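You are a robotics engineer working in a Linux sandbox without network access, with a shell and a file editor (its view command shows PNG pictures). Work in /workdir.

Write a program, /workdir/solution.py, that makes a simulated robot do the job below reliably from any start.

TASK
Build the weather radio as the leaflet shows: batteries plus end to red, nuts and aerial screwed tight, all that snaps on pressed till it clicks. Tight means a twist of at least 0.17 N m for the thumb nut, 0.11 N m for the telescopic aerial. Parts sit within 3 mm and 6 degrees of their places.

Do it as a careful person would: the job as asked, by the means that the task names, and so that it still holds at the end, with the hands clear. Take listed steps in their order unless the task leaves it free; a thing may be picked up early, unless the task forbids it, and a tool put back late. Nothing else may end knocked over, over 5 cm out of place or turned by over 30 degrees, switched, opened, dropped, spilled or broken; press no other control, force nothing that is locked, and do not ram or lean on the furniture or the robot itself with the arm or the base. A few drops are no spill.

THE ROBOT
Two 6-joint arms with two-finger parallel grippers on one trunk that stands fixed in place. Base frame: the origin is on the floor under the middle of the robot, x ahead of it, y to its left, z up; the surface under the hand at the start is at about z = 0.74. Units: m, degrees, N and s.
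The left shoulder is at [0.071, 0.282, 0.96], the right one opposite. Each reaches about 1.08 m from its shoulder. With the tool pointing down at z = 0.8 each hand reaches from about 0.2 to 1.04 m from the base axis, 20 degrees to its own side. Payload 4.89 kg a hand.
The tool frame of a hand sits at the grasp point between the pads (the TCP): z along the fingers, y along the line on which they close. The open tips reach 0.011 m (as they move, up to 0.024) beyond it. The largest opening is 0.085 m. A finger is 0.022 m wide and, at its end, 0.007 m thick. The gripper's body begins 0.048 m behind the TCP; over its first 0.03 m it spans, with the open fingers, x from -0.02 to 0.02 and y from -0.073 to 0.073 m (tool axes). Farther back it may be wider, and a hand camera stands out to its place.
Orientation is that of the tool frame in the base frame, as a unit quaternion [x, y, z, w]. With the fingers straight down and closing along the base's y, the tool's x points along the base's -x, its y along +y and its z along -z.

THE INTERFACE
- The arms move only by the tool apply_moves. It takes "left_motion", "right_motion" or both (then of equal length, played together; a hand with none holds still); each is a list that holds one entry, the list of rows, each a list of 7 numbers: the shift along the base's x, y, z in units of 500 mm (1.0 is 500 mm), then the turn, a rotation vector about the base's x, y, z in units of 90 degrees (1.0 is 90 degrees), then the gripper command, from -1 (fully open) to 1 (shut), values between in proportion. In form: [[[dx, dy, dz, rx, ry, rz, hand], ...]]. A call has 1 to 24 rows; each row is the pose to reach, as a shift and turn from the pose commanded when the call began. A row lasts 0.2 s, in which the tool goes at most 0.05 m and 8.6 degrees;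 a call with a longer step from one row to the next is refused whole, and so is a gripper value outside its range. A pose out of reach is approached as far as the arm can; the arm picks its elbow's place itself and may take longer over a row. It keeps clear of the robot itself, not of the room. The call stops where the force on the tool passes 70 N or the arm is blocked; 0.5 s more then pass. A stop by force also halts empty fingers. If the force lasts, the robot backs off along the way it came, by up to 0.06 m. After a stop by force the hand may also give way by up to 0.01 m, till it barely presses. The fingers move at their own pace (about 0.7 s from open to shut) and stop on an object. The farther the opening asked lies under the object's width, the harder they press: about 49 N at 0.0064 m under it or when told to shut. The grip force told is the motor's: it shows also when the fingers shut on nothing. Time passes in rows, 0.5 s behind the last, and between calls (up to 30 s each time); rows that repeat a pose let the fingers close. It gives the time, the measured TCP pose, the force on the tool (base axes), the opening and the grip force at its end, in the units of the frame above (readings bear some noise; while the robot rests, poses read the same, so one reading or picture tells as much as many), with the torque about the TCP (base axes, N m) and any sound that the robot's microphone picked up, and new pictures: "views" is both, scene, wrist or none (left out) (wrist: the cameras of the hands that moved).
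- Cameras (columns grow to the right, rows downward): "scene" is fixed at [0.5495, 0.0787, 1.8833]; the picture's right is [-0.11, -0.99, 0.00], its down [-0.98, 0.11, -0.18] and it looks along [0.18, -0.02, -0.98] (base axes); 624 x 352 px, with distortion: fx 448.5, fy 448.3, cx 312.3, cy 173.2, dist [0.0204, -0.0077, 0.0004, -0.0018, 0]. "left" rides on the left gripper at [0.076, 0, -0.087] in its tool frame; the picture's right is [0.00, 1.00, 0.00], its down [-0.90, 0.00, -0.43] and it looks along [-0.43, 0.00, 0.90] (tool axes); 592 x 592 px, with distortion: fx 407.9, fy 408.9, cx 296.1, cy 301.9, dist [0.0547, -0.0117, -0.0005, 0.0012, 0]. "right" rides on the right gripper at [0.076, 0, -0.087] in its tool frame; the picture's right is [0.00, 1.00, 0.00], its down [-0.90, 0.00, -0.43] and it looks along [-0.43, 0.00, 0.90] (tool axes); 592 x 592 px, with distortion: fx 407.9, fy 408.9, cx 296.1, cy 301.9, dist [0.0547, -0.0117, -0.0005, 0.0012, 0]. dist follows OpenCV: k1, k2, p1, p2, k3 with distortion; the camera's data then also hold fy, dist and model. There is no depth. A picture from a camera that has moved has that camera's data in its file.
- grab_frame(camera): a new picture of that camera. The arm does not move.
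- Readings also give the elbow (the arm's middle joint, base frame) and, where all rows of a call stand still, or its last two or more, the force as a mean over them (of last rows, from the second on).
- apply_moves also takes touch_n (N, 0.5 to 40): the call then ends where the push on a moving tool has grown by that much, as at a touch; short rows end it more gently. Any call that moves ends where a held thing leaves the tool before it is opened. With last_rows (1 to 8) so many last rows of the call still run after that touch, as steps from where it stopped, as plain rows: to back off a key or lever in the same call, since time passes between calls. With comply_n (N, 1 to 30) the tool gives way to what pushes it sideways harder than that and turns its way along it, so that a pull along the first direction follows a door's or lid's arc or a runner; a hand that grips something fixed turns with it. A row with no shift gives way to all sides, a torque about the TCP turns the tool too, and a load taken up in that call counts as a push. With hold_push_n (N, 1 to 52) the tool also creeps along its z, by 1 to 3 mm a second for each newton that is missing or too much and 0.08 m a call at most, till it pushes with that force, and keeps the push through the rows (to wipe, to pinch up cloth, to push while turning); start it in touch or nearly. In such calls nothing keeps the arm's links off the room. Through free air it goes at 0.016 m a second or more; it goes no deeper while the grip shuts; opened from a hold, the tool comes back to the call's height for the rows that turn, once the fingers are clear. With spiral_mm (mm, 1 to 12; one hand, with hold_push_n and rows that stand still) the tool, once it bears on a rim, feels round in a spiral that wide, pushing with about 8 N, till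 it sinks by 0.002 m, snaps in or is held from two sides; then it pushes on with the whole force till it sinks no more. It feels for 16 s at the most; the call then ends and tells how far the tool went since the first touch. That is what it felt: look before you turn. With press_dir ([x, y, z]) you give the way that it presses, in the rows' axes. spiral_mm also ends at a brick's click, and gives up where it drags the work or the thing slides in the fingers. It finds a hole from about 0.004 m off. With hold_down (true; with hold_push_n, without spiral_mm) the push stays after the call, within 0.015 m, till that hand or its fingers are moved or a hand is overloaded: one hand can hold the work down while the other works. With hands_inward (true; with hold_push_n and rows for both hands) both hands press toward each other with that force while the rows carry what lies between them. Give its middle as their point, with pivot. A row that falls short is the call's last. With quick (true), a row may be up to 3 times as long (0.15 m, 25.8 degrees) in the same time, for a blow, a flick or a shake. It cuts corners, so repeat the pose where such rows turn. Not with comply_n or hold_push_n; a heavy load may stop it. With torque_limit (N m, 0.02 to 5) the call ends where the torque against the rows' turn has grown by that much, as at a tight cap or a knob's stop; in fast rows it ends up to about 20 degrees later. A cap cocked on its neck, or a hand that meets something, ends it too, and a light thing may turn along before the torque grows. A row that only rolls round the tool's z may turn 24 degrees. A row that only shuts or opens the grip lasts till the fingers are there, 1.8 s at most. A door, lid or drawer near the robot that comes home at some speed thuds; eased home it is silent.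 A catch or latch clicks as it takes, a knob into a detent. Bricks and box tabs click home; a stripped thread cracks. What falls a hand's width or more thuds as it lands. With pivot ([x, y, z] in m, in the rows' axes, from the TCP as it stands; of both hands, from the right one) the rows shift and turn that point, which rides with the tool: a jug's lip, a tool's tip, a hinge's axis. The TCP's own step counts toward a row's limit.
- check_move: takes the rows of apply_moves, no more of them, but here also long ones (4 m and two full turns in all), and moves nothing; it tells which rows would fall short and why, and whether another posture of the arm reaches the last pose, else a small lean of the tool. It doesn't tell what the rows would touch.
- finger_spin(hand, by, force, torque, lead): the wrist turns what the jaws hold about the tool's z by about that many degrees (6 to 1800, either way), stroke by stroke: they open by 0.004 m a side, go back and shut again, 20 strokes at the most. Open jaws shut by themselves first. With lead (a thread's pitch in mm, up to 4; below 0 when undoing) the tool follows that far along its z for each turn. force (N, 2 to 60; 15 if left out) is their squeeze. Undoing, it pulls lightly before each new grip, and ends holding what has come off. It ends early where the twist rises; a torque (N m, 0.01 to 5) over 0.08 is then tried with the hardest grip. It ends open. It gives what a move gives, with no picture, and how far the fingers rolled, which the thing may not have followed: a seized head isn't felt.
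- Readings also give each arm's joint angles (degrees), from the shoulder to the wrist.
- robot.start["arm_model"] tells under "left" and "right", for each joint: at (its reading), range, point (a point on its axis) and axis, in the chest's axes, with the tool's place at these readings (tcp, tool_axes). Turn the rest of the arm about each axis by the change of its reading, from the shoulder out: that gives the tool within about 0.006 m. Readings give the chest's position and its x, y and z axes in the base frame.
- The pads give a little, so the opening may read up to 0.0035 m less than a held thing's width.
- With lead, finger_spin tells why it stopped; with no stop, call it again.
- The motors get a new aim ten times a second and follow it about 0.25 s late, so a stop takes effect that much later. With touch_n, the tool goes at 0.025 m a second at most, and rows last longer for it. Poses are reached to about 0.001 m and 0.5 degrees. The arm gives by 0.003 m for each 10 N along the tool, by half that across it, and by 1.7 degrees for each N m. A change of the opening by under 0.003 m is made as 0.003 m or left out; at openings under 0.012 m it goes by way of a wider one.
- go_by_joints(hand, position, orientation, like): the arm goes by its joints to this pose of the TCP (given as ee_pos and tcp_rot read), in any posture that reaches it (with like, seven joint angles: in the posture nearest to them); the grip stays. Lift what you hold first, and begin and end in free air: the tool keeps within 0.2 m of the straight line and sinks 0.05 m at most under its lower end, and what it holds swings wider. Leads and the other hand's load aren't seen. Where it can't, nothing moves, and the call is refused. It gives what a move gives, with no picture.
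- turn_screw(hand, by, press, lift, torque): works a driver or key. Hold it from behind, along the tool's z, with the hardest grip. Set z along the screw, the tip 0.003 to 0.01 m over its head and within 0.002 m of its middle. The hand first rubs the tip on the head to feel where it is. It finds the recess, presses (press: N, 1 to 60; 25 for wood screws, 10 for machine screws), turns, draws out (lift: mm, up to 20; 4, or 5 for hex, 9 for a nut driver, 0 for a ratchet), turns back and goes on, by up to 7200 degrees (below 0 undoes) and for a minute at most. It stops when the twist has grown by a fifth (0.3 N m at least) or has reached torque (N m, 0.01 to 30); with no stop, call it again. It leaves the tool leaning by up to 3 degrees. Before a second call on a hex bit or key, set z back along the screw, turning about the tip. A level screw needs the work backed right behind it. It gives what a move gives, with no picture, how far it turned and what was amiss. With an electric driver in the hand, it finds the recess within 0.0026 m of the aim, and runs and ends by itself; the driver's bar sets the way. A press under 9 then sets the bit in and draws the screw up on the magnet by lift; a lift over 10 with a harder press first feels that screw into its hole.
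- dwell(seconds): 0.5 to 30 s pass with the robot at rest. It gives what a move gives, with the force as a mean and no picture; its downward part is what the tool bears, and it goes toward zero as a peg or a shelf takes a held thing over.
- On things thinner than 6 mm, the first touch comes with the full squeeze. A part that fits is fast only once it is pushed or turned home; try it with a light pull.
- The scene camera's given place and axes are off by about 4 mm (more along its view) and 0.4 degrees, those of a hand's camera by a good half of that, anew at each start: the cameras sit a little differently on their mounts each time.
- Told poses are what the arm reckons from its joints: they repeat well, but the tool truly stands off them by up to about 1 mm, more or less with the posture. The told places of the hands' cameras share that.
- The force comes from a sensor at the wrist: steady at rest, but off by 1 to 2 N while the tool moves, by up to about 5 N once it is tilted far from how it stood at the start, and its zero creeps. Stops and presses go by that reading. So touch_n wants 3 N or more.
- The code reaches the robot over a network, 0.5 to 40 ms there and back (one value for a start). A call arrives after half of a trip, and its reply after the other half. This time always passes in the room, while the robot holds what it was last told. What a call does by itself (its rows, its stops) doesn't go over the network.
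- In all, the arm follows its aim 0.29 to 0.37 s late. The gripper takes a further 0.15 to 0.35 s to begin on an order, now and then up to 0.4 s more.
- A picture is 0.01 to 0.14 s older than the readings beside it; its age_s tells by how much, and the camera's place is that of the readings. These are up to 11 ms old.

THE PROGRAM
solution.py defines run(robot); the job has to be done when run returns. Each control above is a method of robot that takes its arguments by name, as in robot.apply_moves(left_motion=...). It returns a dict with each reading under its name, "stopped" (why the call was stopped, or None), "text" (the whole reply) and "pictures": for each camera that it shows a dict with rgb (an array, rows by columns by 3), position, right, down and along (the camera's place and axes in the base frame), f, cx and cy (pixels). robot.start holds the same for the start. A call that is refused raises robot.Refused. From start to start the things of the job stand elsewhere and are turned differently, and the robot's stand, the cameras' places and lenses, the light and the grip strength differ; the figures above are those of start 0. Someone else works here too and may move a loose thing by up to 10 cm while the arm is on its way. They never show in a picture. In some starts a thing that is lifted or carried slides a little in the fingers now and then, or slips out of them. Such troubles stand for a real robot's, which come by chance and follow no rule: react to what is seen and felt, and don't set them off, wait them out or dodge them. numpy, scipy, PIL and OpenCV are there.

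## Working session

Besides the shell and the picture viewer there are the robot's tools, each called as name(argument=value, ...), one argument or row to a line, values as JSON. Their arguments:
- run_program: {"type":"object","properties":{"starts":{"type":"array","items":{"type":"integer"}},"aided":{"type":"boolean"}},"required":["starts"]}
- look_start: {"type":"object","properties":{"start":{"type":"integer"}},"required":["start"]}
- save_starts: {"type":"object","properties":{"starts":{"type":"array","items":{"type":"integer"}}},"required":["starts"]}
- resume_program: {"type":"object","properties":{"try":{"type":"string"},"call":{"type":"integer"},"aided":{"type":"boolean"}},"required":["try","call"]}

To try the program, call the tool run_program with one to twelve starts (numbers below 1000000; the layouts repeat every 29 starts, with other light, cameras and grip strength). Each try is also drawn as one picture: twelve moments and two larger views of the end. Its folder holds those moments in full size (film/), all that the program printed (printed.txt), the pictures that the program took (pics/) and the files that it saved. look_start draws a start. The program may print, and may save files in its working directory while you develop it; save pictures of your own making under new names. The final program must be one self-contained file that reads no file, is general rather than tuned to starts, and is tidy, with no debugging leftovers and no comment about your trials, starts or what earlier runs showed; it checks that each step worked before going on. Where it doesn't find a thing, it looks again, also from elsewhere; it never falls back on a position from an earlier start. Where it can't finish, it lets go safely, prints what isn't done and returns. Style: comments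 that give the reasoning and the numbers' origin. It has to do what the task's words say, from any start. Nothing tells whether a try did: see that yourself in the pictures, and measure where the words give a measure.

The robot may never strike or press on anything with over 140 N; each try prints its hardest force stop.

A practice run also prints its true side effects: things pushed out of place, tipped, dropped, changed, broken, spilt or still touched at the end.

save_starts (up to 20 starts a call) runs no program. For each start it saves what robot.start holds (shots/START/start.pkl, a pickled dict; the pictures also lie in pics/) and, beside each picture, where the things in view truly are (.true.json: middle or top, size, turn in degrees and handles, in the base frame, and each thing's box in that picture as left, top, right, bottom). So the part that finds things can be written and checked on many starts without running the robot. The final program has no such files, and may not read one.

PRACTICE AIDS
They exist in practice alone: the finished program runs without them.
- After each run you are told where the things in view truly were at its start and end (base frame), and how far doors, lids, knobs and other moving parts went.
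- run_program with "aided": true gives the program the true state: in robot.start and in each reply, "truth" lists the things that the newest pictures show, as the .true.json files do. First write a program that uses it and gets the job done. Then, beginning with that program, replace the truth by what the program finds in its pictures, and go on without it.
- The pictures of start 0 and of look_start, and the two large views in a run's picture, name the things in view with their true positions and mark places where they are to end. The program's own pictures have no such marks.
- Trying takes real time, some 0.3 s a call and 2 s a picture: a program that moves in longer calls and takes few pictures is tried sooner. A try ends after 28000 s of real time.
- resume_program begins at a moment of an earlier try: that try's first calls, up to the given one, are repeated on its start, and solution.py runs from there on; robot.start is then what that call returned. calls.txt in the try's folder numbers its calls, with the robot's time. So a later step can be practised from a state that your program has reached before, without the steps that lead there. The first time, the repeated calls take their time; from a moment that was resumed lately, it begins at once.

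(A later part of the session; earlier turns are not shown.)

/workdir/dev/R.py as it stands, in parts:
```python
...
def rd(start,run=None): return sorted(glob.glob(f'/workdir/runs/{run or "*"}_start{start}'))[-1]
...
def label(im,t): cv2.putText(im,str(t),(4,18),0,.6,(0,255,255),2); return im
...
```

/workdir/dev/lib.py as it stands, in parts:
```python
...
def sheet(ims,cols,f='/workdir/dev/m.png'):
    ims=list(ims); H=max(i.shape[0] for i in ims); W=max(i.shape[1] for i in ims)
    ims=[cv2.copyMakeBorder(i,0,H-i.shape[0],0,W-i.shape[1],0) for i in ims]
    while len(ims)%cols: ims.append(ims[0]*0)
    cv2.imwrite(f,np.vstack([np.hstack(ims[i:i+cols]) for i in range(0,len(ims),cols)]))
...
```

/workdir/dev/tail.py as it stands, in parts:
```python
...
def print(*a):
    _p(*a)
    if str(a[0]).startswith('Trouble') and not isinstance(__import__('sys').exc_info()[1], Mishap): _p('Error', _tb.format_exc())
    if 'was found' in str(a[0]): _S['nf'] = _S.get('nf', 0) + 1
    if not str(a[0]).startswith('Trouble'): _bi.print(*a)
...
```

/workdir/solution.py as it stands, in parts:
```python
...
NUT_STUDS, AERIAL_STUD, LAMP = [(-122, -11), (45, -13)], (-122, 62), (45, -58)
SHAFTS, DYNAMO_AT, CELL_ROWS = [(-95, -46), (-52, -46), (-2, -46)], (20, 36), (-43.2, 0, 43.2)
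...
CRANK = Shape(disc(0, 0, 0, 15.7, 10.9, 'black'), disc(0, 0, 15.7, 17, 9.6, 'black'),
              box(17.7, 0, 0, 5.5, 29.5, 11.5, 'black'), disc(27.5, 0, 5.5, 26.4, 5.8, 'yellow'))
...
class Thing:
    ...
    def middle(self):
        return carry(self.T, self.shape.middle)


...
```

run_program(
  starts=[5013,5014,5015,5016,5017,5018,5019,5020,5021,5022,5023,5024],
)

```text
start 5013: the program ran to its end; ended at 1680 s after 721 calls; force stops 0; side effects: none; picture: runs/051_start5013/film.png
truly, at the start (base frame, m): radio chassis middle [0.825, 0.094, 0.769], turned 3.0 degrees; loudspeaker middle [0.907, -0.299, 0.756], turned -51.0 degrees; dynamo middle [0.615, 0.053, 0.766], turned -57.0 degrees; tuner board middle [0.724, 0.474, 0.76], turned -15.0 degrees; radio panel middle [0.92, 0.354, 0.754], turned 96.0 degrees; ferrite rod middle [0.689, -0.182, 0.748], turned -91.0 degrees; radio battery middle [0.73, -0.049, 0.753], turned 56.0 degrees; radio battery middle [0.814, -0.286, 0.753], turned 8.0 degrees; radio battery middle [1.031, -0.195, 0.753], turned 162.0 degrees; battery lid middle [0.945, -0.165, 0.752], turned 0.0 degrees; thumb nut middle [0.921, -0.048, 0.748], turned 79.0 degrees; thumb nut middle [0.705, -0.041, 0.748], turned 135.0 degrees; telescopic aerial middle [0.63, -0.263, 0.815], turned -91.0 degrees; small knob middle [0.773, 0.214, 0.749], turned -46.0 degrees; small knob middle [0.626, 0.282, 0.749], turned 159.0 degrees; tuning knob middle [0.641, 0.159, 0.749], turned 103.0 degrees
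truly, at the end (base frame, m): radio chassis middle [0.778, 0.096, 0.769], turned 3.0 degrees; radio panel middle [0.74, 0.094, 0.796], turned 3.0 degrees; battery lid middle [0.88, 0.102, 0.789], turned 3.0 degrees; thumb nut middle [0.824, 0.086, 0.794], turned 90.0 degrees; thumb nut middle [0.657, 0.078, 0.794], turned 168.0 degrees; telescopic aerial middle [0.653, 0.151, 0.853], turned -64.0 degrees; small knob middle [0.73, 0.048, 0.796], turned -7.0 degrees; small knob middle [0.687, 0.045, 0.796], turned 132.0 degrees; tuning knob middle [0.78, 0.05, 0.796], turned 107.0 degrees; winding crank middle [0.807, 0.134, 0.802], turned 4.0 degrees; lamp dome middle [0.826, 0.041, 0.799], turned 120.0 degrees; check valve middle [0.68, -0.575, 0.751], turned -90.0 degrees; pump knob middle [0.76, -0.48, 0.754], turned -90.0 degrees; parts rest middle [0.63, -0.205, 0.75], turned -91.0 degrees; gasket middle [0.675, -0.675, 0.757], turned -90.0 degrees
Trouble: the battery is not where it was.
Trouble: the small knob is not where it was.
Trouble: the bulb does not go into its place.
Trouble: the bulb is not where it was.
The radio is built.

start 5014: the program ran to its end; ended at 1624 s after 660 calls; force stops 0; side effects: none; picture: runs/051_start5014/film.png
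truly, at the start (base frame, m): radio chassis middle [0.81, -0.005, 0.769], turned -88.0 degrees; loudspeaker middle [0.73, -0.2, 0.756], turned -160.0 degrees; dynamo middle [0.802, -0.455, 0.766], turned 154.0 degrees; tuner board middle [0.708, 0.353, 0.76], turned -94.0 degrees; radio panel middle [0.869, 0.326, 0.754], turned -100.0 degrees; ferrite rod middle [0.756, -0.318, 0.748], turned 10.0 degrees; radio battery middle [0.941, 0.011, 0.753], turned -94.0 degrees; radio battery middle [0.811, -0.227, 0.758], turned 99.0 degrees; radio battery middle [0.937, -0.064, 0.753], turned -6.0 degrees; battery lid middle [0.952, -0.256, 0.752], turned -178.0 degrees; thumb nut middle [0.667, -0.02, 0.748], turned 72.0 degrees; thumb nut middle [0.999, -0.068, 0.748], turned 96.0 degrees; telescopic aerial middle [0.632, -0.285, 0.815], turned -95.0 degrees; small knob middle [0.933, 0.124, 0.749], turned -153.0 degrees; small knob middle [0.683, 0.048, 0.749], turned -54.0 degrees; tuning knob middle [0.687, 0.124, 0.749], turned 156.0 degrees
truly, at the end (base frame, m): radio chassis middle [0.811, -0.004, 0.769], turned -88.0 degrees; radio panel middle [0.809, 0.035, 0.796], turned -88.0 degrees; battery lid middle [0.814, -0.105, 0.789], turned -87.0 degrees; thumb nut middle [0.795, 0.118, 0.794], turned 80.0 degrees; thumb nut middle [0.799, -0.049, 0.794], turned 63.0 degrees; telescopic aerial middle [0.868, 0.12, 0.853], turned -108.0 degrees; small knob middle [0.763, 0.046, 0.796], turned 165.0 degrees; small knob middle [0.762, 0.089, 0.796], turned -3.0 degrees; tuning knob middle [0.764, -0.004, 0.796], turned 97.0 degrees; winding crank middle [0.847, -0.033, 0.802], turned -89.0 degrees; lamp dome middle [0.755, -0.05, 0.799], turned -170.0 degrees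; parts rest middle [0.638, -0.227, 0.75], turned -95.0 degrees; check valve middle [0.68, -0.675, 0.751], turned -90.0 degrees; pump knob middle [0.76, -0.58, 0.754], turned -90.0 degrees
Trouble: the loudspeaker slipped out of the fingers.
Trouble: the loudspeaker is not where it was.
Trouble: the tuner board slipped out of the fingers.
The radio is built.

start 5015: the program ran to its end; ended at 1640 s after 662 calls; force stops 0; side effects: none; picture: runs/051_start5015/film.png
truly, at the start (base frame, m): radio chassis middle [0.849, 0.078, 0.769], turned -179.0 degrees; loudspeaker middle [0.637, -0.006, 0.756], turned -32.0 degrees; dynamo middle [0.848, -0.415, 0.766], turned -88.0 degrees; tuner board middle [0.683, 0.242, 0.76], turned -97.0 degrees; radio panel middle [0.878, 0.315, 0.754], turned -93.0 degrees; ferrite rod middle [0.914, -0.288, 0.748], turned 66.0 degrees; radio battery middle [0.704, -0.215, 0.753], turned -97.0 degrees; radio battery middle [0.981, -0.163, 0.753], turned -84.0 degrees; radio battery middle [0.792, -0.139, 0.754], turned 105.0 degrees; battery lid middle [1.018, -0.297, 0.752], turned 25.0 degrees; thumb nut middle [0.776, -0.36, 0.748], turned -86.0 degrees; thumb nut middle [0.678, -0.147, 0.748], turned 60.0 degrees; telescopic aerial middle [0.631, -0.338, 0.815], turned -86.0 degrees; small knob middle [0.705, -0.046, 0.749], turned -55.0 degrees; small knob middle [0.62, 0.228, 0.749], turned 159.0 degrees; tuning knob middle [0.835, -0.055, 0.749], turned 69.0 degrees
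truly, at the end (base frame, m): radio chassis middle [0.761, 0.101, 0.769], turned 148.0 degrees; radio panel middle [0.794, 0.081, 0.796], turned 148.0 degrees; battery lid middle [0.674, 0.155, 0.789], turned -32.0 degrees; thumb nut middle [0.729, 0.136, 0.794], turned -57.0 degrees; thumb nut middle [0.87, 0.046, 0.794], turned 72.0 degrees; telescopic aerial middle [0.832, -0.016, 0.853], turned -78.0 degrees; small knob middle [0.83, 0.113, 0.796], turned -27.0 degrees; small knob middle [0.866, 0.09, 0.796], turned 112.0 degrees; tuning knob middle [0.788, 0.14, 0.796], turned 56.0 degrees; winding crank middle [0.715, 0.088, 0.802], turned 149.0 degrees; lamp dome middle [0.754, 0.175, 0.799], turned 38.0 degrees; parts rest middle [0.627, -0.28, 0.75], turned -86.0 degrees; check valve middle [0.68, -0.675, 0.751], turned -90.0 degrees; pump knob middle [0.76, -0.58, 0.754], turned -90.0 degrees
Trouble: the tuner board is not where it was.
Trouble: the radio is not where it was.
The radio is built.

start 5016: the program ran to its end; ended at 1520 s after 639 calls; force stops 0; side effects: none; picture: runs/051_start5016/film.png
truly, at the start (base frame, m): radio chassis middle [0.855, 0.051, 0.769], turned -95.0 degrees; loudspeaker middle [1.031, -0.095, 0.756], turned -18.0 degrees; dynamo middle [0.716, -0.1, 0.766], turned 23.0 degrees; tuner board middle [0.851, 0.434, 0.76], turned -9.0 degrees; radio panel middle [0.929, 0.3, 0.754], turned 1.0 degrees; ferrite rod middle [0.665, -0.329, 0.748], turned 4.0 degrees; radio battery middle [0.87, -0.349, 0.753], turned -49.0 degrees; radio battery middle [0.742, -0.348, 0.753], turned -60.0 degrees; radio battery middle [0.812, -0.146, 0.753], turned 93.0 degrees; battery lid middle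 [1.085, -0.265, 0.752], turned 4.0 degrees; thumb nut middle [1.061, 0.111, 0.748], turned 139.0 degrees; thumb nut middle [0.697, 0.026, 0.748], turned 156.0 degrees; telescopic aerial middle [0.698, -0.278, 0.815], turned -90.0 degrees; small knob middle [0.691, 0.213, 0.749], turned -158.0 degrees; small knob middle [0.769, 0.31, 0.749], turned 138.0 degrees; tuning knob middle [0.641, -0.007, 0.749], turned -131.0 degrees
truly, at the end (base frame, m): radio chassis middle [0.82, 0.05, 0.769], turned -97.0 degrees; radio panel middle [0.824, 0.089, 0.796], turned -97.0 degrees; battery lid middle [0.806, -0.051, 0.789], turned 82.0 degrees; thumb nut middle [0.801, 0.007, 0.794], turned 161.0 degrees; thumb nut middle [0.825, 0.172, 0.794], turned 164.0 degrees; telescopic aerial middle [0.897, 0.163, 0.853], turned -103.0 degrees; small knob middle [0.781, 0.107, 0.796], turned 150.0 degrees; small knob middle [0.787, 0.15, 0.796], turned 160.0 degrees; tuning knob middle [0.775, 0.058, 0.796], turned 177.0 degrees; winding crank middle [0.851, 0.014, 0.802], turned -95.0 degrees; lamp dome middle [0.756, 0.013, 0.799], turned -11.0 degrees; check valve middle [0.73, -0.625, 0.751], turned -90.0 degrees
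Trouble: the dynamo is not where it was.
The radio is built.

start 5017: the program ran to its end; ended at 1469 s after 586 calls; force stops 0; side effects: none; picture: runs/051_start5017/film.png
truly, at the start (base frame, m): radio chassis middle [0.815, 0.045, 0.769], turned -90.0 degrees; loudspeaker middle [0.684, 0.011, 0.756], turned -25.0 degrees; dynamo middle [0.741, -0.285, 0.766], turned 19.0 degrees; tuner board middle [0.684, 0.426, 0.76], turned 171.0 degrees; radio panel middle [0.875, 0.357, 0.754], turned 72.0 degrees; ferrite rod middle [0.714, -0.365, 0.748], turned 44.0 degrees; radio battery middle [0.953, 0.077, 0.753], turned -106.0 degrees; radio battery middle [0.677, 0.078, 0.753], turned 178.0 degrees; radio battery middle [0.884, -0.364, 0.753], turned 33.0 degrees; battery lid middle [0.945, -0.215, 0.752], turned 0.0 degrees; thumb nut middle [0.616, -0.004, 0.748], turned -154.0 degrees; thumb nut middle [0.734, -0.2, 0.748], turned 36.0 degrees; telescopic aerial middle [0.664, -0.248, 0.815], turned -80.0 degrees; small knob middle [0.954, -0.028, 0.749], turned -105.0 degrees; small knob middle [0.95, 0.171, 0.749], turned -15.0 degrees; tuning knob middle [0.612, 0.112, 0.749], turned 38.0 degrees
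truly, at the end (base frame, m): radio chassis middle [0.815, 0.046, 0.769], turned -90.0 degrees; radio panel middle [0.814, 0.085, 0.796], turned -90.0 degrees; battery lid middle [0.815, -0.055, 0.789], turned -90.0 degrees; thumb nut middle [0.803, 0.168, 0.794], turned -150.0 degrees; thumb nut middle [0.802, 0.001, 0.794], turned 36.0 degrees; telescopic aerial middle [0.876, 0.169, 0.853], turned -77.0 degrees; small knob middle [0.768, 0.098, 0.796], turned -15.0 degrees; small knob middle [0.768, 0.141, 0.796], turned 17.0 degrees; tuning knob middle [0.768, 0.048, 0.796], turned -23.0 degrees; winding crank middle [0.852, 0.015, 0.802], turned -89.0 degrees; lamp dome middle [0.757, 0.001, 0.799], turned -30.0 degrees; check valve middle [0.68, -0.625, 0.751], turned -90.0 degrees; pump knob middle [0.76, -0.53, 0.754], turned -90.0 degrees; parts rest middle [0.654, -0.19, 0.75], turned -80.0 degrees
Trouble: the ferrite rod is not where it was.
The radio is built.

start 5018: the program ran to its end; ended at 1591 s after 679 calls; force stops 0; side effects: none; picture: runs/051_start5018/film.png
truly, at the start (base frame, m): radio chassis middle [0.908, 0.037, 0.769], turned 92.0 degrees; loudspeaker middle [0.726, -0.133, 0.756], turned -87.0 degrees; dynamo middle [0.65, -0.354, 0.766], turned -14.0 degrees; tuner board middle [0.745, 0.282, 0.76], turned -91.0 degrees; radio panel middle [0.903, 0.398, 0.754], turned -10.0 degrees; ferrite rod middle [0.719, 0.108, 0.748], turned 38.0 degrees; radio battery middle [0.779, 0.037, 0.753], turned 88.0 degrees; radio battery middle [0.646, 0.015, 0.753], turned 91.0 degrees; radio battery middle [0.844, -0.393, 0.753], turned 132.0 degrees; battery lid middle [1.027, -0.305, 0.752], turned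 143.0 degrees; thumb nut middle [0.677, 0.323, 0.748], turned -12.0 degrees; thumb nut middle [0.787, 0.094, 0.748], turned 153.0 degrees; telescopic aerial middle [0.64, -0.27, 0.815], turned -88.0 degrees; small knob middle [0.649, 0.122, 0.749], turned 55.0 degrees; small knob middle [0.691, 0.189, 0.749], turned 53.0 degrees; tuning knob middle [0.708, -0.009, 0.749], turned 60.0 degrees
truly, at the end (base frame, m): radio chassis middle [0.833, 0.097, 0.769], turned 70.0 degrees; radio panel middle [0.819, 0.061, 0.796], turned 70.0 degrees; battery lid middle [0.868, 0.192, 0.789], turned -110.0 degrees; thumb nut middle [0.801, -0.022, 0.794], turned -48.0 degrees; thumb nut middle [0.86, 0.134, 0.794], turned 87.0 degrees; telescopic aerial middle [0.732, 0.004, 0.853], turned -73.0 degrees; small knob middle [0.843, -0.008, 0.796], turned 80.0 degrees; small knob middle [0.858, 0.032, 0.796], turned 2.0 degrees; tuning knob middle [0.875, 0.079, 0.796], turned 128.0 degrees; winding crank middle [0.81, 0.139, 0.802], turned 70.0 degrees; lamp dome middle [0.902, 0.119, 0.799], turned 95.0 degrees; check valve middle [0.68, -0.625, 0.751], turned -90.0 degrees; parts rest middle [0.638, -0.212, 0.75], turned -88.0 degrees
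Trouble: the battery is not where it was.
The radio is built.

start 5019: the program ran to its end; ended at 1704 s after 750 calls; force stops 0; side effects: none; picture: runs/051_start5019/film.png
truly, at the start (base frame, m): radio chassis middle [0.875, 0.049, 0.769], turned -90.0 degrees; loudspeaker middle [0.792, -0.138, 0.756], turned -173.0 degrees; dynamo middle [0.787, -0.228, 0.766], turned 142.0 degrees; tuner board middle [0.814, 0.326, 0.76], turned -90.0 degrees; radio panel middle [0.948, 0.341, 0.754], turned 89.0 degrees; ferrite rod middle [0.783, -0.324, 0.748], turned 155.0 degrees; radio battery middle [0.924, -0.339, 0.753], turned -19.0 degrees; radio battery middle [0.7, -0.34, 0.753], turned -115.0 degrees; radio battery middle [0.999, -0.047, 0.753], turned 59.0 degrees; battery lid middle [1.091, -0.283, 0.752], turned 42.0 degrees; thumb nut middle [0.694, 0.268, 0.748], turned -40.0 degrees; thumb nut middle [1.0, 0.058, 0.748], turned -140.0 degrees; telescopic aerial middle [0.708, -0.252, 0.815], turned -92.0 degrees; small knob middle [0.657, 0.171, 0.749], turned -150.0 degrees; small knob middle [0.768, 0.23, 0.749], turned -169.0 degrees; tuning knob middle [0.736, 0.009, 0.749], turned 31.0 degrees
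truly, at the end (base frame, m): radio chassis middle [0.839, 0.068, 0.769], turned -91.0 degrees; radio panel middle [0.839, 0.107, 0.796], turned -91.0 degrees; battery lid middle [0.837, -0.034, 0.789], turned 89.0 degrees; thumb nut middle [0.831, 0.19, 0.794], turned -47.0 degrees; thumb nut middle [0.825, 0.023, 0.794], turned 100.0 degrees; telescopic aerial middle [0.904, 0.188, 0.853], turned -102.0 degrees; small knob middle [0.794, 0.121, 0.796], turned 179.0 degrees; small knob middle [0.796, 0.164, 0.796], turned -139.0 degrees; tuning knob middle [0.793, 0.071, 0.796], turned -20.0 degrees; winding crank middle [0.874, 0.036, 0.802], turned -92.0 degrees; lamp dome middle [0.779, 0.025, 0.799], turned -87.0 degrees; check valve middle [0.73, -0.625, 0.751], turned -90.0 degrees
Trouble: the battery is not where it was.
Trouble: the battery is not where it was.
Trouble: the bulb does not go into its place.
The radio is built.

start 5020: the program ran to its end; ended at 1451 s after 572 calls; force stops 0; side effects: none; picture: runs/051_start5020/film.png
truly, at the start (base frame, m): radio chassis middle [0.788, 0.007, 0.769], turned -83.0 degrees; loudspeaker middle [0.942, -0.42, 0.756], turned -158.0 degrees; dynamo middle [0.728, -0.364, 0.766], turned 24.0 degrees; tuner board middle [0.741, 0.301, 0.76], turned -88.0 degrees; radio panel middle [0.912, 0.35, 0.754], turned -6.0 degrees; ferrite rod middle [0.619, -0.176, 0.748], turned -147.0 degrees; radio battery middle [0.947, -0.076, 0.753], turned -16.0 degrees; radio battery middle [0.737, -0.272, 0.753], turned 38.0 degrees; radio battery middle [0.843, -0.395, 0.753], turned -47.0 degrees; battery lid middle [0.962, -0.229, 0.752], turned 11.0 degrees; thumb nut middle [0.643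, 0.056, 0.748], turned -33.0 degrees; thumb nut middle [0.634, -0.099, 0.748], turned 29.0 degrees; telescopic aerial middle [0.626, -0.329, 0.815], turned -92.0 degrees; small knob middle [0.653, 0.304, 0.749], turned -176.0 degrees; small knob middle [0.771, -0.192, 0.749], turned 22.0 degrees; tuning knob middle [0.621, -0.013, 0.749], turned -124.0 degrees
truly, at the end (base frame, m): radio chassis middle [0.789, 0.003, 0.769], turned -84.0 degrees; radio panel middle [0.785, 0.041, 0.796], turned -84.0 degrees; battery lid middle [0.8, -0.098, 0.789], turned 96.0 degrees; thumb nut middle [0.765, 0.123, 0.794], turned -40.0 degrees; thumb nut middle [0.781, -0.043, 0.794], turned 22.0 degrees; telescopic aerial middle [0.838, 0.131, 0.853], turned 124.0 degrees; small knob middle [0.734, 0.092, 0.796], turned -170.0 degrees; small knob middle [0.738, 0.05, 0.796], turned 28.0 degrees; tuning knob middle [0.743, 0.0, 0.796], turned -88.0 degrees; winding crank middle [0.828, -0.024, 0.802], turned -84.0 degrees; lamp dome middle [0.736, -0.048, 0.799], turned -99.0 degrees; parts rest middle [0.627, -0.271, 0.75], turned -92.0 degrees; check valve middle [0.68, -0.675, 0.751], turned -90.0 degrees; pump knob middle [0.76, -0.58, 0.754], turned -90.0 degrees
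The radio is built.

start 5021: the program ran to its end; ended at 1457 s after 600 calls; force stops 0; side effects: none; picture: runs/051_start5021/film.png
truly, at the start (base frame, m): radio chassis middle [0.808, -0.12, 0.769], turned -80.0 degrees; loudspeaker middle [0.779, -0.353, 0.756], turned -90.0 degrees; dynamo middle [0.786, -0.514, 0.766], turned 145.0 degrees; tuner board middle [0.789, 0.139, 0.76], turned -93.0 degrees; radio panel middle [0.957, 0.251, 0.754], turned -165.0 degrees; ferrite rod middle [0.705, -0.495, 0.748], turned -137.0 degrees; radio battery middle [0.983, -0.241, 0.753], turned 122.0 degrees; radio battery middle [0.923, -0.537, 0.753], turned 64.0 degrees; radio battery middle [0.858, -0.413, 0.758], turned -173.0 degrees; battery lid middle [1.071, -0.439, 0.752], turned 65.0 degrees; thumb nut middle [0.672, -0.014, 0.748], turned 112.0 degrees; thumb nut middle [0.996, -0.305, 0.748], turned 147.0 degrees; telescopic aerial middle [0.698, -0.422, 0.815], turned -89.0 degrees; small knob middle [0.783, 0.238, 0.749], turned -174.0 degrees; small knob middle [0.687, 0.253, 0.749], turned 57.0 degrees; tuning knob middle [0.659, -0.113, 0.749], turned -154.0 degrees
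truly, at the end (base frame, m): radio chassis middle [0.794, -0.098, 0.769], turned -82.0 degrees; radio panel middle [0.79, -0.06, 0.796], turned -82.0 degrees; battery lid middle [0.809, -0.198, 0.789], turned 99.0 degrees; thumb nut middle [0.766, 0.021, 0.794], turned 92.0 degrees; thumb nut middle [0.788, -0.144, 0.794], turned 146.0 degrees; telescopic aerial middle [0.839, 0.032, 0.853], turned 173.0 degrees; small knob middle [0.742, -0.053, 0.796], turned 151.0 degrees; small knob middle [0.736, -0.01, 0.796], turned 96.0 degrees; tuning knob middle [0.749, -0.102, 0.796], turned -102.0 degrees; winding crank middle [0.835, -0.123, 0.802], turned -81.0 degrees; lamp dome middle [0.744, -0.15, 0.799], turned -175.0 degrees; parts rest middle [0.696, -0.364, 0.75], turned -89.0 degrees
Trouble: the loudspeaker slipped out of the fingers.
The radio is built.

start 5022: the program ran to its end; ended at 1508 s after 585 calls; force stops 0; side effects: none; picture: runs/051_start5022/film.png
truly, at the start (base frame, m): radio chassis middle [0.79, -0.024, 0.769], turned -92.0 degrees; loudspeaker middle [0.706, -0.24, 0.756], turned 90.0 degrees; dynamo middle [0.96, -0.111, 0.766], turned 149.0 degrees; tuner board middle [0.703, 0.284, 0.76], turned -5.0 degrees; radio panel middle [0.918, 0.309, 0.754], turned -110.0 degrees; ferrite rod middle [0.627, -0.084, 0.748], turned 84.0 degrees; radio battery middle [0.754, -0.365, 0.753], turned -60.0 degrees; radio battery middle [1.045, -0.292, 0.753], turned -69.0 degrees; radio battery middle [0.869, -0.253, 0.758], turned 101.0 degrees; battery lid middle [0.949, -0.247, 0.752], turned 6.0 degrees; thumb nut middle [0.66, -0.077, 0.748], turned 67.0 degrees; thumb nut middle [0.728, -0.302, 0.748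], turned -162.0 degrees; telescopic aerial middle [0.637, -0.371, 0.815], turned -85.0 degrees; small knob middle [0.643, 0.141, 0.749], turned -174.0 degrees; small knob middle [0.763, -0.255, 0.749], turned 111.0 degrees; tuning knob middle [0.668, 0.057, 0.749], turned 179.0 degrees
truly, at the end (base frame, m): radio chassis middle [0.791, -0.023, 0.769], turned -93.0 degrees; radio panel middle [0.793, 0.016, 0.796], turned -93.0 degrees; battery lid middle [0.786, -0.124, 0.789], turned 87.0 degrees; thumb nut middle [0.786, 0.099, 0.794], turned 69.0 degrees; thumb nut middle [0.776, -0.067, 0.794], turned -163.0 degrees; telescopic aerial middle [0.859, 0.096, 0.853], turned 139.0 degrees; small knob middle [0.75, 0.074, 0.796], turned -131.0 degrees; small knob middle [0.748, 0.032, 0.796], turned 63.0 degrees; tuning knob middle [0.745, -0.018, 0.796], turned 110.0 degrees; winding crank middle [0.826, -0.055, 0.802], turned -92.0 degrees; lamp dome middle [0.731, -0.065, 0.799], turned -136.0 degrees; parts rest middle [0.632, -0.313, 0.75], turned -85.0 degrees; check valve middle [0.68, -0.675, 0.751], turned -90.0 degrees; pump knob middle [0.76, -0.58, 0.754], turned -90.0 degrees
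Trouble: the ferrite rod is not where it was.
Trouble: the bulb is not where it was.
The radio is built.

start 5023: the program ran to its end; ended at 1746 s after 775 calls; force stops 0; side effects: none; picture: runs/051_start5023/film.png
truly, at the start (base frame, m): radio chassis middle [0.865, 0.095, 0.769], turned -90.0 degrees; loudspeaker middle [1.022, -0.179, 0.756], turned -16.0 degrees; dynamo middle [0.787, -0.193, 0.766], turned -145.0 degrees; tuner board middle [0.796, 0.378, 0.76], turned -104.0 degrees; radio panel middle [0.955, 0.378, 0.754], turned -79.0 degrees; ferrite rod middle [0.817, -0.302, 0.748], turned -2.0 degrees; radio battery middle [0.949, -0.188, 0.753], turned -69.0 degrees; radio battery middle [0.876, -0.137, 0.758], turned 1.0 degrees; radio battery middle [1.011, -0.278, 0.753], turned -159.0 degrees; battery lid middle [1.022, -0.034, 0.752], turned 171.0 degrees; thumb nut middle [0.74, 0.109, 0.748], turned -132.0 degrees; thumb nut middle [0.744, 0.043, 0.748], turned 138.0 degrees; telescopic aerial middle [0.689, -0.273, 0.815], turned -88.0 degrees; small knob middle [0.689, 0.263, 0.749], turned 2.0 degrees; small knob middle [0.694, -0.035, 0.749], turned -155.0 degrees; tuning knob middle [0.665, 0.107, 0.749], turned 40.0 degrees
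truly, at the end (base frame, m): radio chassis middle [0.824, 0.073, 0.769], turned -84.0 degrees; radio panel middle [0.82, 0.112, 0.796], turned -83.0 degrees; battery lid middle [0.836, -0.028, 0.789], turned 96.0 degrees; thumb nut middle [0.816, 0.027, 0.794], turned 179.0 degrees; thumb nut middle [0.8, 0.193, 0.794], turned 122.0 degrees; telescopic aerial middle [0.872, 0.201, 0.853], turned -106.0 degrees; small knob middle [0.769, 0.162, 0.796], turned 39.0 degrees; small knob middle [0.773, 0.119, 0.796], turned -162.0 degrees; tuning knob middle [0.778, 0.07, 0.796], turned -14.0 degrees; winding crank middle [0.864, 0.046, 0.802], turned -82.0 degrees; lamp dome middle [0.772, 0.022, 0.799], turned -78.0 degrees; check valve middle [0.73, -0.575, 0.751], turned -90.0 degrees
Trouble: the thumb nut slipped out of the fingers.
Trouble: the thumb nut is not where it was.
Trouble: the battery is not where it was.
Trouble: the battery slipped out of the fingers.
Trouble: the lid slipped out of the fingers.
The radio is built.

start 5024: the program ran to its end; ended at 1571 s after 639 calls; force stops 0; side effects: none; picture: runs/051_start5024/film.png
truly, at the start (base frame, m): radio chassis middle [0.848, 0.047, 0.769], turned -90.0 degrees; loudspeaker middle [0.713, -0.146, 0.756], turned -115.0 degrees; dynamo middle [0.721, -0.346, 0.766], turned 118.0 degrees; tuner board middle [0.73, 0.37, 0.76], turned -79.0 degrees; radio panel middle [0.887, 0.314, 0.754], turned 98.0 degrees; ferrite rod middle [0.859, -0.147, 0.748], turned 163.0 degrees; radio battery middle [0.84, -0.214, 0.758], turned 0.0 degrees; radio battery middle [0.797, -0.391, 0.753], turned 0.0 degrees; radio battery middle [0.976, 0.078, 0.753], turned -177.0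 degrees; battery lid middle [0.952, -0.276, 0.752], turned 7.0 degrees; thumb nut middle [0.599, -0.121, 0.748], turned -73.0 degrees; thumb nut middle [0.758, -0.216, 0.748], turned -161.0 degrees; telescopic aerial middle [0.639, -0.353, 0.815], turned -88.0 degrees; small knob middle [0.635, 0.385, 0.749], turned 167.0 degrees; small knob middle [0.733, 0.038, 0.749], turned -126.0 degrees; tuning knob middle [0.627, 0.105, 0.749], turned -121.0 degrees
truly, at the end (base frame, m): radio chassis middle [0.823, 0.047, 0.769], turned -92.0 degrees; radio panel middle [0.824, 0.086, 0.796], turned -92.0 degrees; battery lid middle [0.82, -0.054, 0.789], turned 88.0 degrees; thumb nut middle [0.816, 0.17, 0.794], turned -57.0 degrees; thumb nut middle [0.809, 0.003, 0.794], turned -163.0 degrees; telescopic aerial middle [0.889, 0.167, 0.853], turned -128.0 degrees; small knob middle [0.779, 0.101, 0.796], turned 104.0 degrees; small knob middle [0.781, 0.144, 0.796], turned -83.0 degrees; tuning knob middle [0.777, 0.051, 0.796], turned 177.0 degrees; winding crank middle [0.858, 0.015, 0.802], turned -91.0 degrees; lamp dome middle [0.763, 0.005, 0.799], turned -1.0 degrees; parts rest middle [0.638, -0.295, 0.75], turned -88.0 degrees; pump knob middle [0.76, -0.58, 0.754], turned -90.0 degrees
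Trouble: the cap is not where it was.
Trouble: the battery is not where it was.
The radio is built.
```

```bash
cd /workdir; ls dev/u*.py dev/t*.py | tr '\n' ' '; sed -n '200,206p' runs/051_start5013/calls.txt | cut -c1-220; ls runs/051_start5013 runs/051_start5013/film; ls runs/051_start5013/pics | wc -l; ls runs/051_start5013/pics | sed -n '100,106p'; head -c 600 dev/u5.py; echo; head -c 900 dev/u4.py
```

```text
dev/t1.py dev/t2.py dev/t3.py dev/t4.py dev/t5.py dev/t6.py dev/t7.py dev/t8.py dev/tail.py dev/u1.py dev/u10.py dev/u11.py dev/u2.py dev/u3.py dev/u4.py dev/u5.py dev/u6.py dev/u7.py dev/u8.py dev/u9.py 200 373.0 s apply_moves
201 377.8 s apply_moves
202 382.5 s apply_moves
203 383.4 s apply_moves
204 386.1 s apply_moves
205 387.0 s apply_moves
206 389.3 s apply_moves
runs/051_start5013:
calls.txt
film
film.png
pics
printed.txt
solution.py

runs/051_start5013/film:
00_0s.png
01_42s.png
02_115s.png
03_166s.png
04_232s.png
05_320s.png
06_495s.png
07_754s.png
08_980s.png
09_1144s.png
10_1414s.png
11_1680s.png
338
193_right.png
195_right.json
195_right.png
199_right.json
199_right.png
204_right.json
204_right.png
# the crank's heading in the chassis, picture by picture, for an unlogged try
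from R import *
import json
FULL=CHASSIS.joined(PANEL,STEPS[7].seat[:3,3]).joined(LID,STEPS[8].seat[:3,3])
def rawview(f,opening=.085):
    p=json.load(open(f[:-4]+'.json')); p['rgb']=np.array(Image.open(f).convert('RGB')); a=FakeArm('left'); a.top_colour=np.percentile(p['rgb'][:350].reshape(-1,3),70,0)
    cam=pose(p['position'],Rotation.from_matrix(np.c_[p['right'],p['down'],p['along']]).as_matrix())
    mount=pose(EYE,Rotation.from_matrix(np.c_[[0,1,0],[-.9,0,-.43],[-.43,0,.9]]).as_matrix())
    a.T,a.opening=cam@
from R import *
import json
st=sys.argv[1]; d=f'/workdir/runs/042_start{st}'
fs=sorted(glob.glob(d+'/pics/*.png'),key=lambda f:int(os.path.basename(f).split('_')[0]))
a,b=int(sys.argv[2]),int(sys.argv[3])
sheet([label(cv2.resize(cv2.imread(f),(296,296),interpolation=cv2.INTER_AREA),os.path.basename(f)[:-4]) for f in fs[-a:len(fs)-b]],6)
```

View /workdir/runs/051_start5023/film.png

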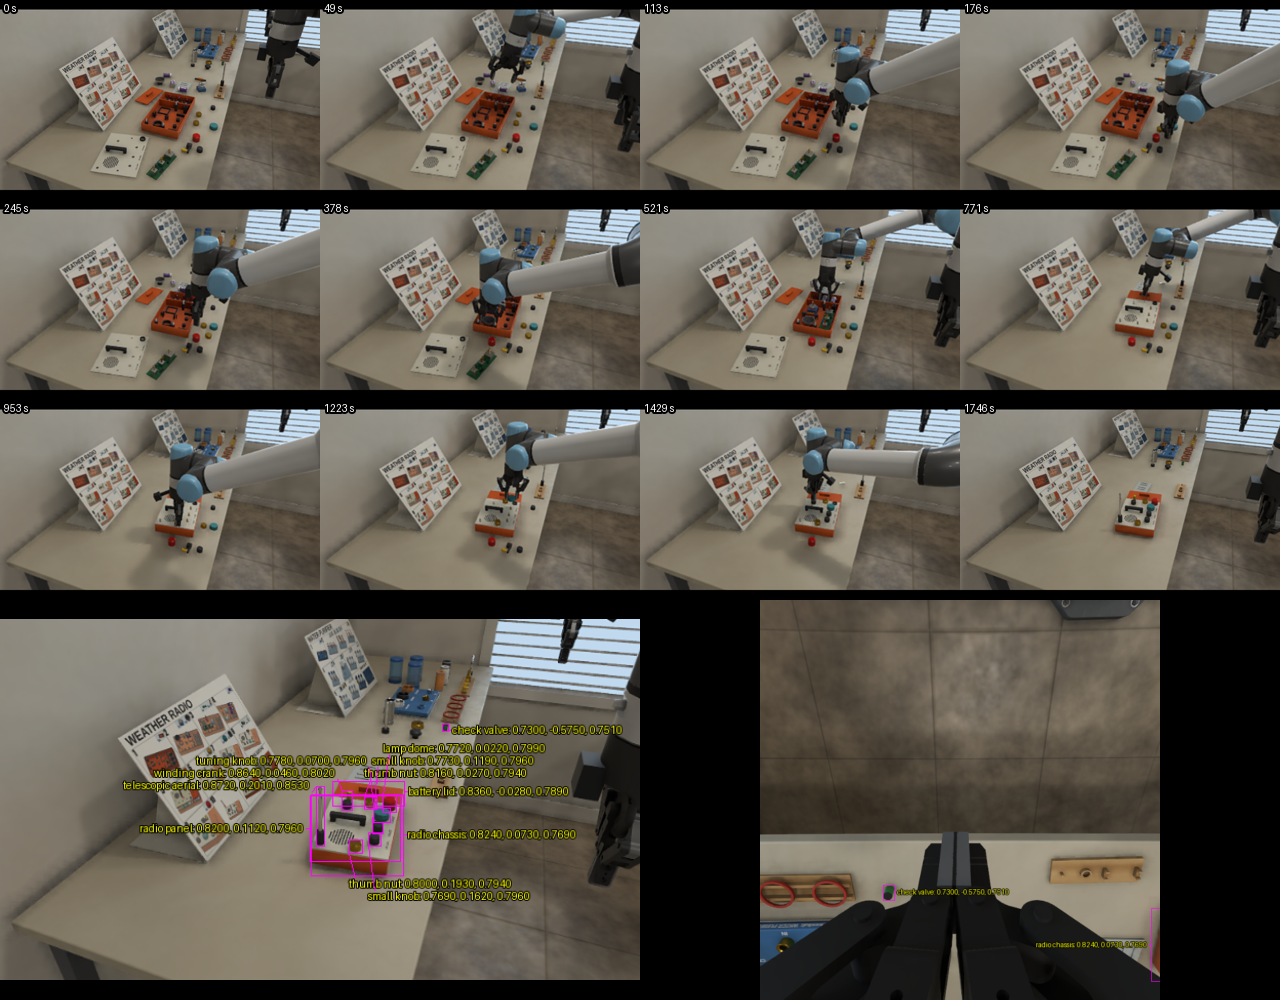

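```bash
cd /workdir/dev; cat > w1.py <<'EOF'
from R import *
run=sys.argv[1]; ims=[]
for d in sorted(glob.glob(f'/workdir/runs/{run}_start*')):
    fs=sorted((f for f in glob.glob(d+'/pics/*.png') if 'scene' not in f),key=lambda f:int(os.path.basename(f).split('_')[0]))
    rows=[]
    for f in fs:
        h=cv2.cvtColor(cv2.resize(cv2.imread(f),(148,148),interpolation=cv2.INTER_AREA),cv2.COLOR_BGR2HSV).astype(int)
        H,S,V=h[...,0],h[...,1],h[...,2]
        rows.append((((H>120)&(H<160)&(S>60)&(V>45)).mean(),((H<14)&(S>150)&(V>50)).mean(),((H>55)&(H<85)&(S>90)&(V>25)).mean()))
    r=np.array(rows); ok=np.flatnonzero((r[:,0]>.01)&(r[:,1]>.06))
    ok=ok[-6:]; k=ok[np.argmax(r[ok,0]*(np.arange(len(ok))>=len(ok)-4))]
    ims.append(label(cv2.resize(np.uint8(255*(cv2.imread(fs[k])[:480]/255)**.75),(444,360),interpolation=cv2.INTER_AREA),d[-4:]+':'+os.path.basename(fs[k])[:-4]))
sheet(ims,4)
EOF
python w1.py 051
```

```text
(no output)
```

View /workdir/dev/m.png

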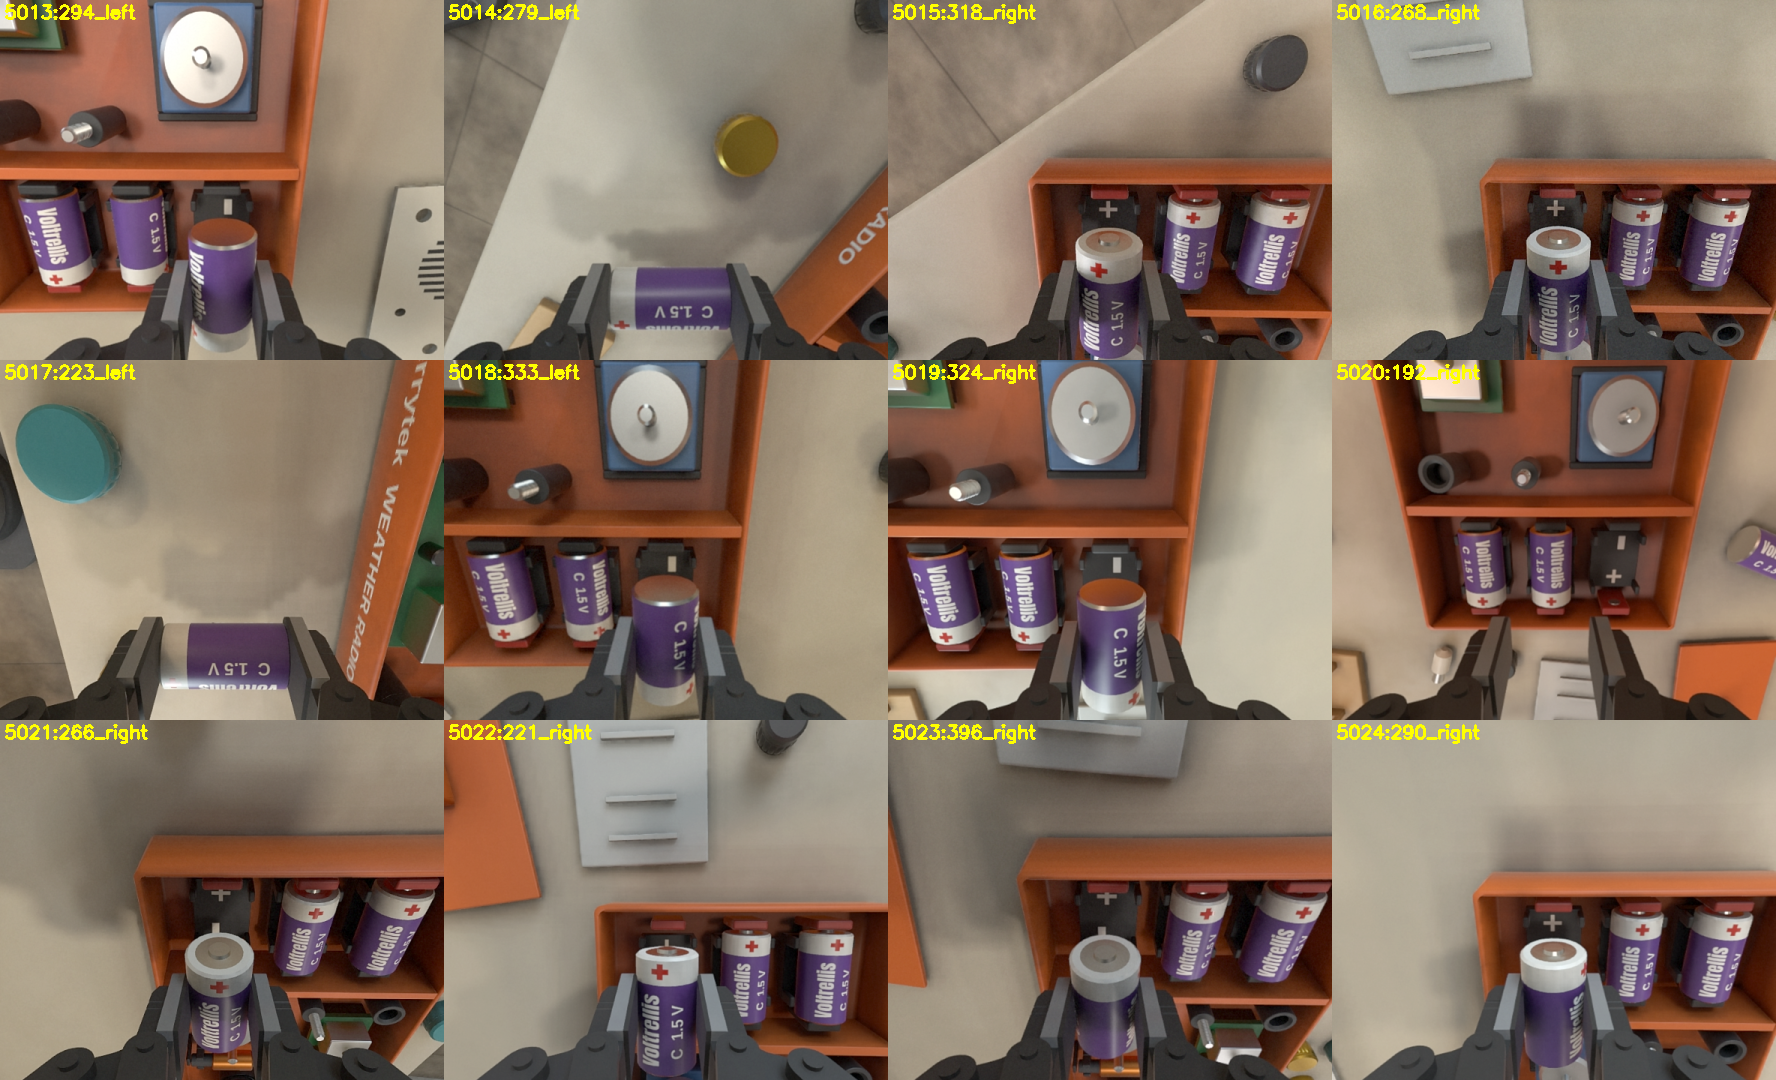

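```bash
cd /workdir/dev; cat > w2.py <<'EOF'
from R import *
run=sys.argv[1]; ims=[]; extra=[]
for d in sorted(glob.glob(f'/workdir/runs/{run}_start*')):
    fs=sorted((f for f in glob.glob(d+'/pics/*.png') if 'scene' not in f),key=lambda f:int(os.path.basename(f).split('_')[0]))
    rows=[]
    for f in fs:
        h=cv2.cvtColor(cv2.resize(cv2.imread(f),(148,148),interpolation=cv2.INTER_AREA),cv2.COLOR_BGR2HSV).astype(int)
        H,S,V=h[...,0],h[...,1],h[...,2]
        rows.append((((H>120)&(H<160)&(S>60)&(V>35)).mean(),((H<14)&(S>150)&(V>40)).mean(),((H>50)&(H<85)&(S>90)&(V>15)).mean()))
    r=np.array(rows)
    show=lambda k:label(cv2.resize(np.uint8(255*(cv2.imread(fs[k])[:480]/255)**.7),(370,300),interpolation=cv2.INTER_AREA),d[-4:]+':'+os.path.basename(fs[k])[:-4])
    ok=np.flatnonzero((r[:,2]>.008)&(r[:,1]>.1)); ims.append(show(ok[-1]))
    if d[-4:] in sys.argv[2:]: extra.append(show(np.flatnonzero((r[:,0]>.005)&(r[:,1]>.04))[-1]))
sheet(ims+extra,5)
EOF
python w2.py 051 5014 5017 5020
```

```text
(no output)
```

View /workdir/dev/m.png

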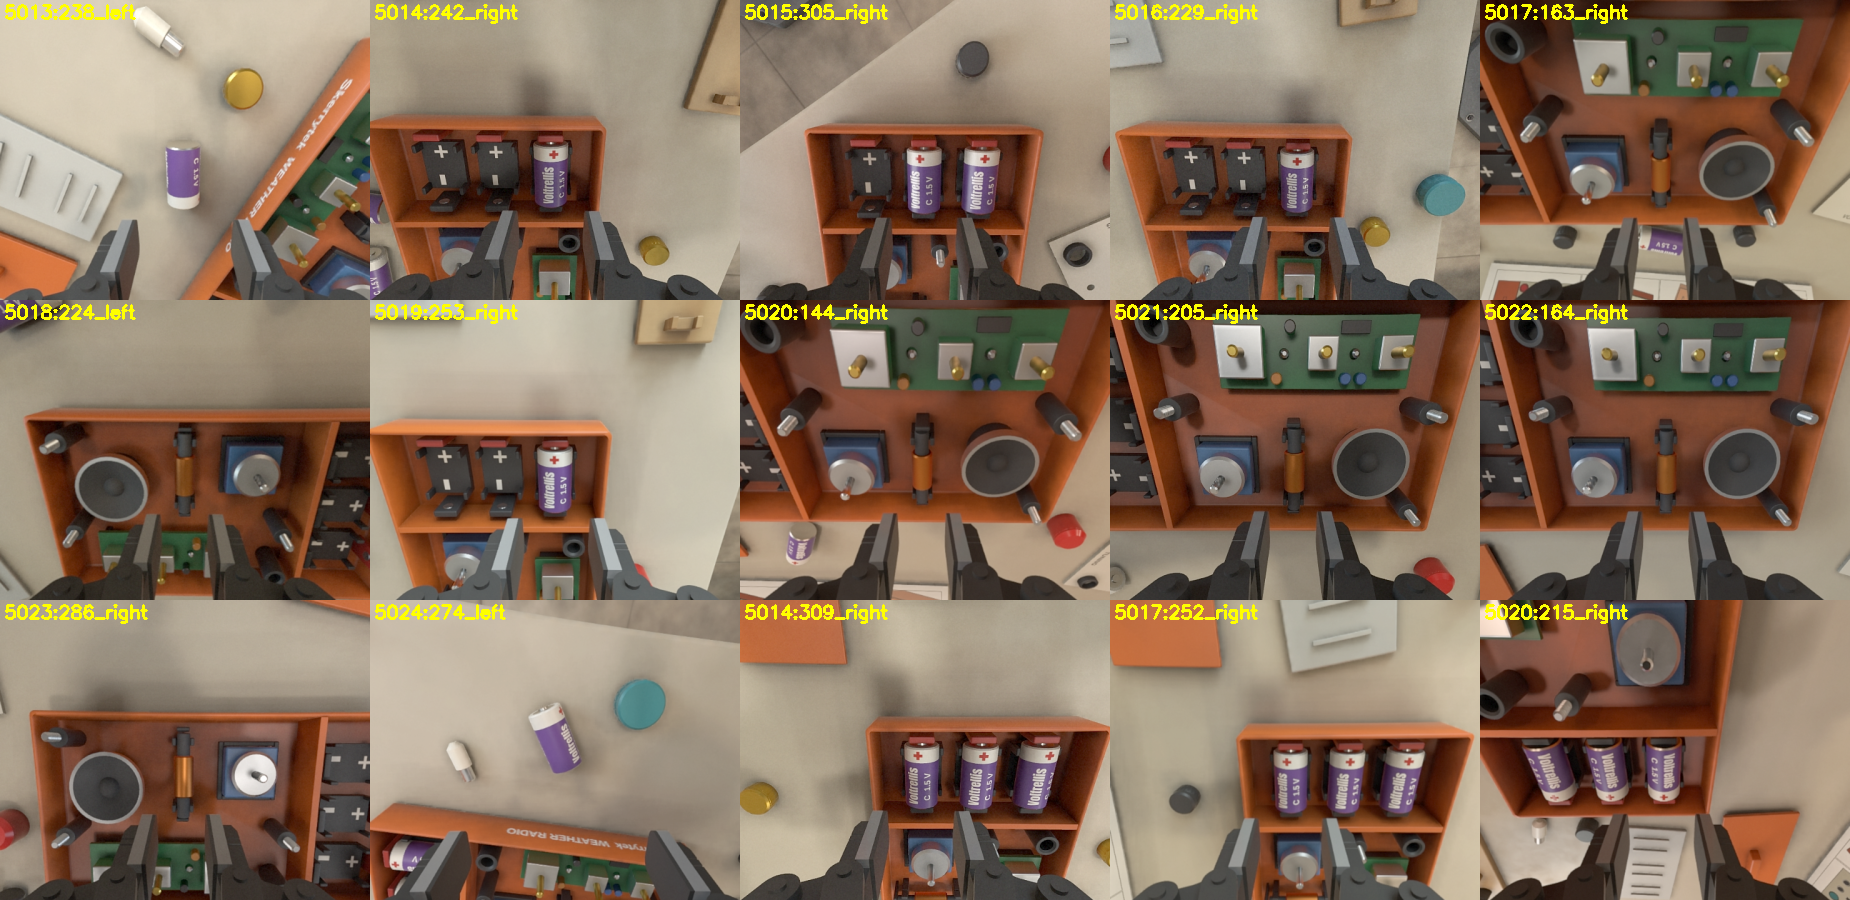

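```bash
cd /workdir/dev; cat > w3.py <<'EOF'
from R import *
run=sys.argv[1]; ims=[]
for st in sys.argv[2:]:
    d=rd(st,run)
    fs=sorted((f for f in glob.glob(d+'/pics/*.png') if 'scene' not in f),key=lambda f:int(os.path.basename(f).split('_')[0]))
    rows=[]
    for f in fs:
        h=cv2.cvtColor(cv2.resize(cv2.imread(f),(148,148),interpolation=cv2.INTER_AREA),cv2.COLOR_BGR2HSV).astype(int)
        H,S,V=h[...,0],h[...,1],h[...,2]
        rows.append((((H>120)&(H<160)&(S>60)&(V>35))[70:120,55:95].mean(),((H<14)&(S>150)&(V>40)).mean()))
    r=np.array(rows)
    show=lambda k:label(cv2.resize(np.uint8(255*(cv2.imread(fs[k])[:480]/255)**.7),(370,300),interpolation=cv2.INTER_AREA),d[-4:]+':'+os.path.basename(fs[k])[:-4])
    first=np.flatnonzero((r[:,0]>.1)&(r[:,1]>.12))[0]
    ims.append(show(np.flatnonzero(r[:first,1]>.17)[-1]))
sheet(ims,3)
EOF
python w3.py 051 5013 5014 5015 5016 5019 5024
cat > w4.py <<'EOF'
from lib import *
# chassis, panel, lid, nut, nut, aerial, knob, knob, tuning, crank, cap (end truth, mm)
E={5013:"778 96 740 94 880 102 824 86 657 78 653 151 730 48 687 45 780 50 807 134 826 41",
5014:"811 -4 809 35 814 -105 795 118 799 -49 868 120 763 46 762 89 764 -4 847 -33 755 -50",
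5015:"761 101 794 81 674 155 729 136 870 46 832 -16 830 113 866 90 788 140 715 88 754 175",
5016:"820 50 824 89 806 -51 801 7 825 172 897 163 781 107 787 150 775 58 851 14 756 13",
5017:"815 46 814 85 815 -55 803 168 802 1 876 169 768 98 768 141 768 48 852 15 757 1",
5018:"833 97 819 61 868 192 801 -22 860 134 732 4 843 -8 858 32 875 79 810 139 902 119",
5019:"839 68 839 107 837 -34 831 190 825 23 904 188 794 121 796 164 793 71 874 36 779 25",
5020:"789 3 785 41 800 -98 765 123 781 -43 838 131 734 92 738 50 743 0 828 -24 736 -48",
5021:"794 -98 790 -60 809 -198 766 21 788 -144 839 32 742 -53 736 -10 749 -102 835 -123 744 -150",
5022:"791 -23 793 16 786 -124 786 99 776 -67 859 96 750 74 748 32 745 -18 826 -55 731 -65",
5023:"824 73 820 112 836 -28 816 27 800 193 872 201 769 162 773 119 778 70 864 46 772 22",
5024:"823 47 824 86 820 -54 816 170 809 3 889 167 779 101 781 144 777 51 858 15 763 5"}
N=np.array([(0,0),(-38.5,0),(101.9,0),*NUT_STUDS,AERIAL_STUD,*SHAFTS,(20+CRANK.middle[0]*1000,36),LAMP])@[1,1j]
for s,t in E.items():
    P=np.array(t.split(),float).reshape(-1,2)@[1,1j]; r=(P[2]-P[1])/abs(P[2]-P[1]); M=N[np.abs(((P-P[0])/r)[:,None]-N).argmin(1)]
    r=((P-P.mean())*np.conj(M-M.mean())).sum(); r/=abs(r); print(s,len(set(M)),'max off mm',np.abs((P-P.mean())/r-(M-M.mean())).max().round(1))
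EOF
python w4.py; cmp ../solution.py final_v2.py && echo same; grep -n -i -E "start [0-9]|trial|run [0-9]|debug|open\(|pickle|truth|TODO" ../solution.py | head
```

```text
5013 11 max off mm 1.0
5014 11 max off mm 1.1
5015 11 max off mm 1.1
5016 11 max off mm 1.2
5017 11 max off mm 1.2
5018 11 max off mm 0.6
5019 11 max off mm 1.0
5020 11 max off mm 0.9
5021 11 max off mm 0.8
5022 11 max off mm 0.8
5023 11 max off mm 1.0
5024 11 max off mm 0.7
same
```

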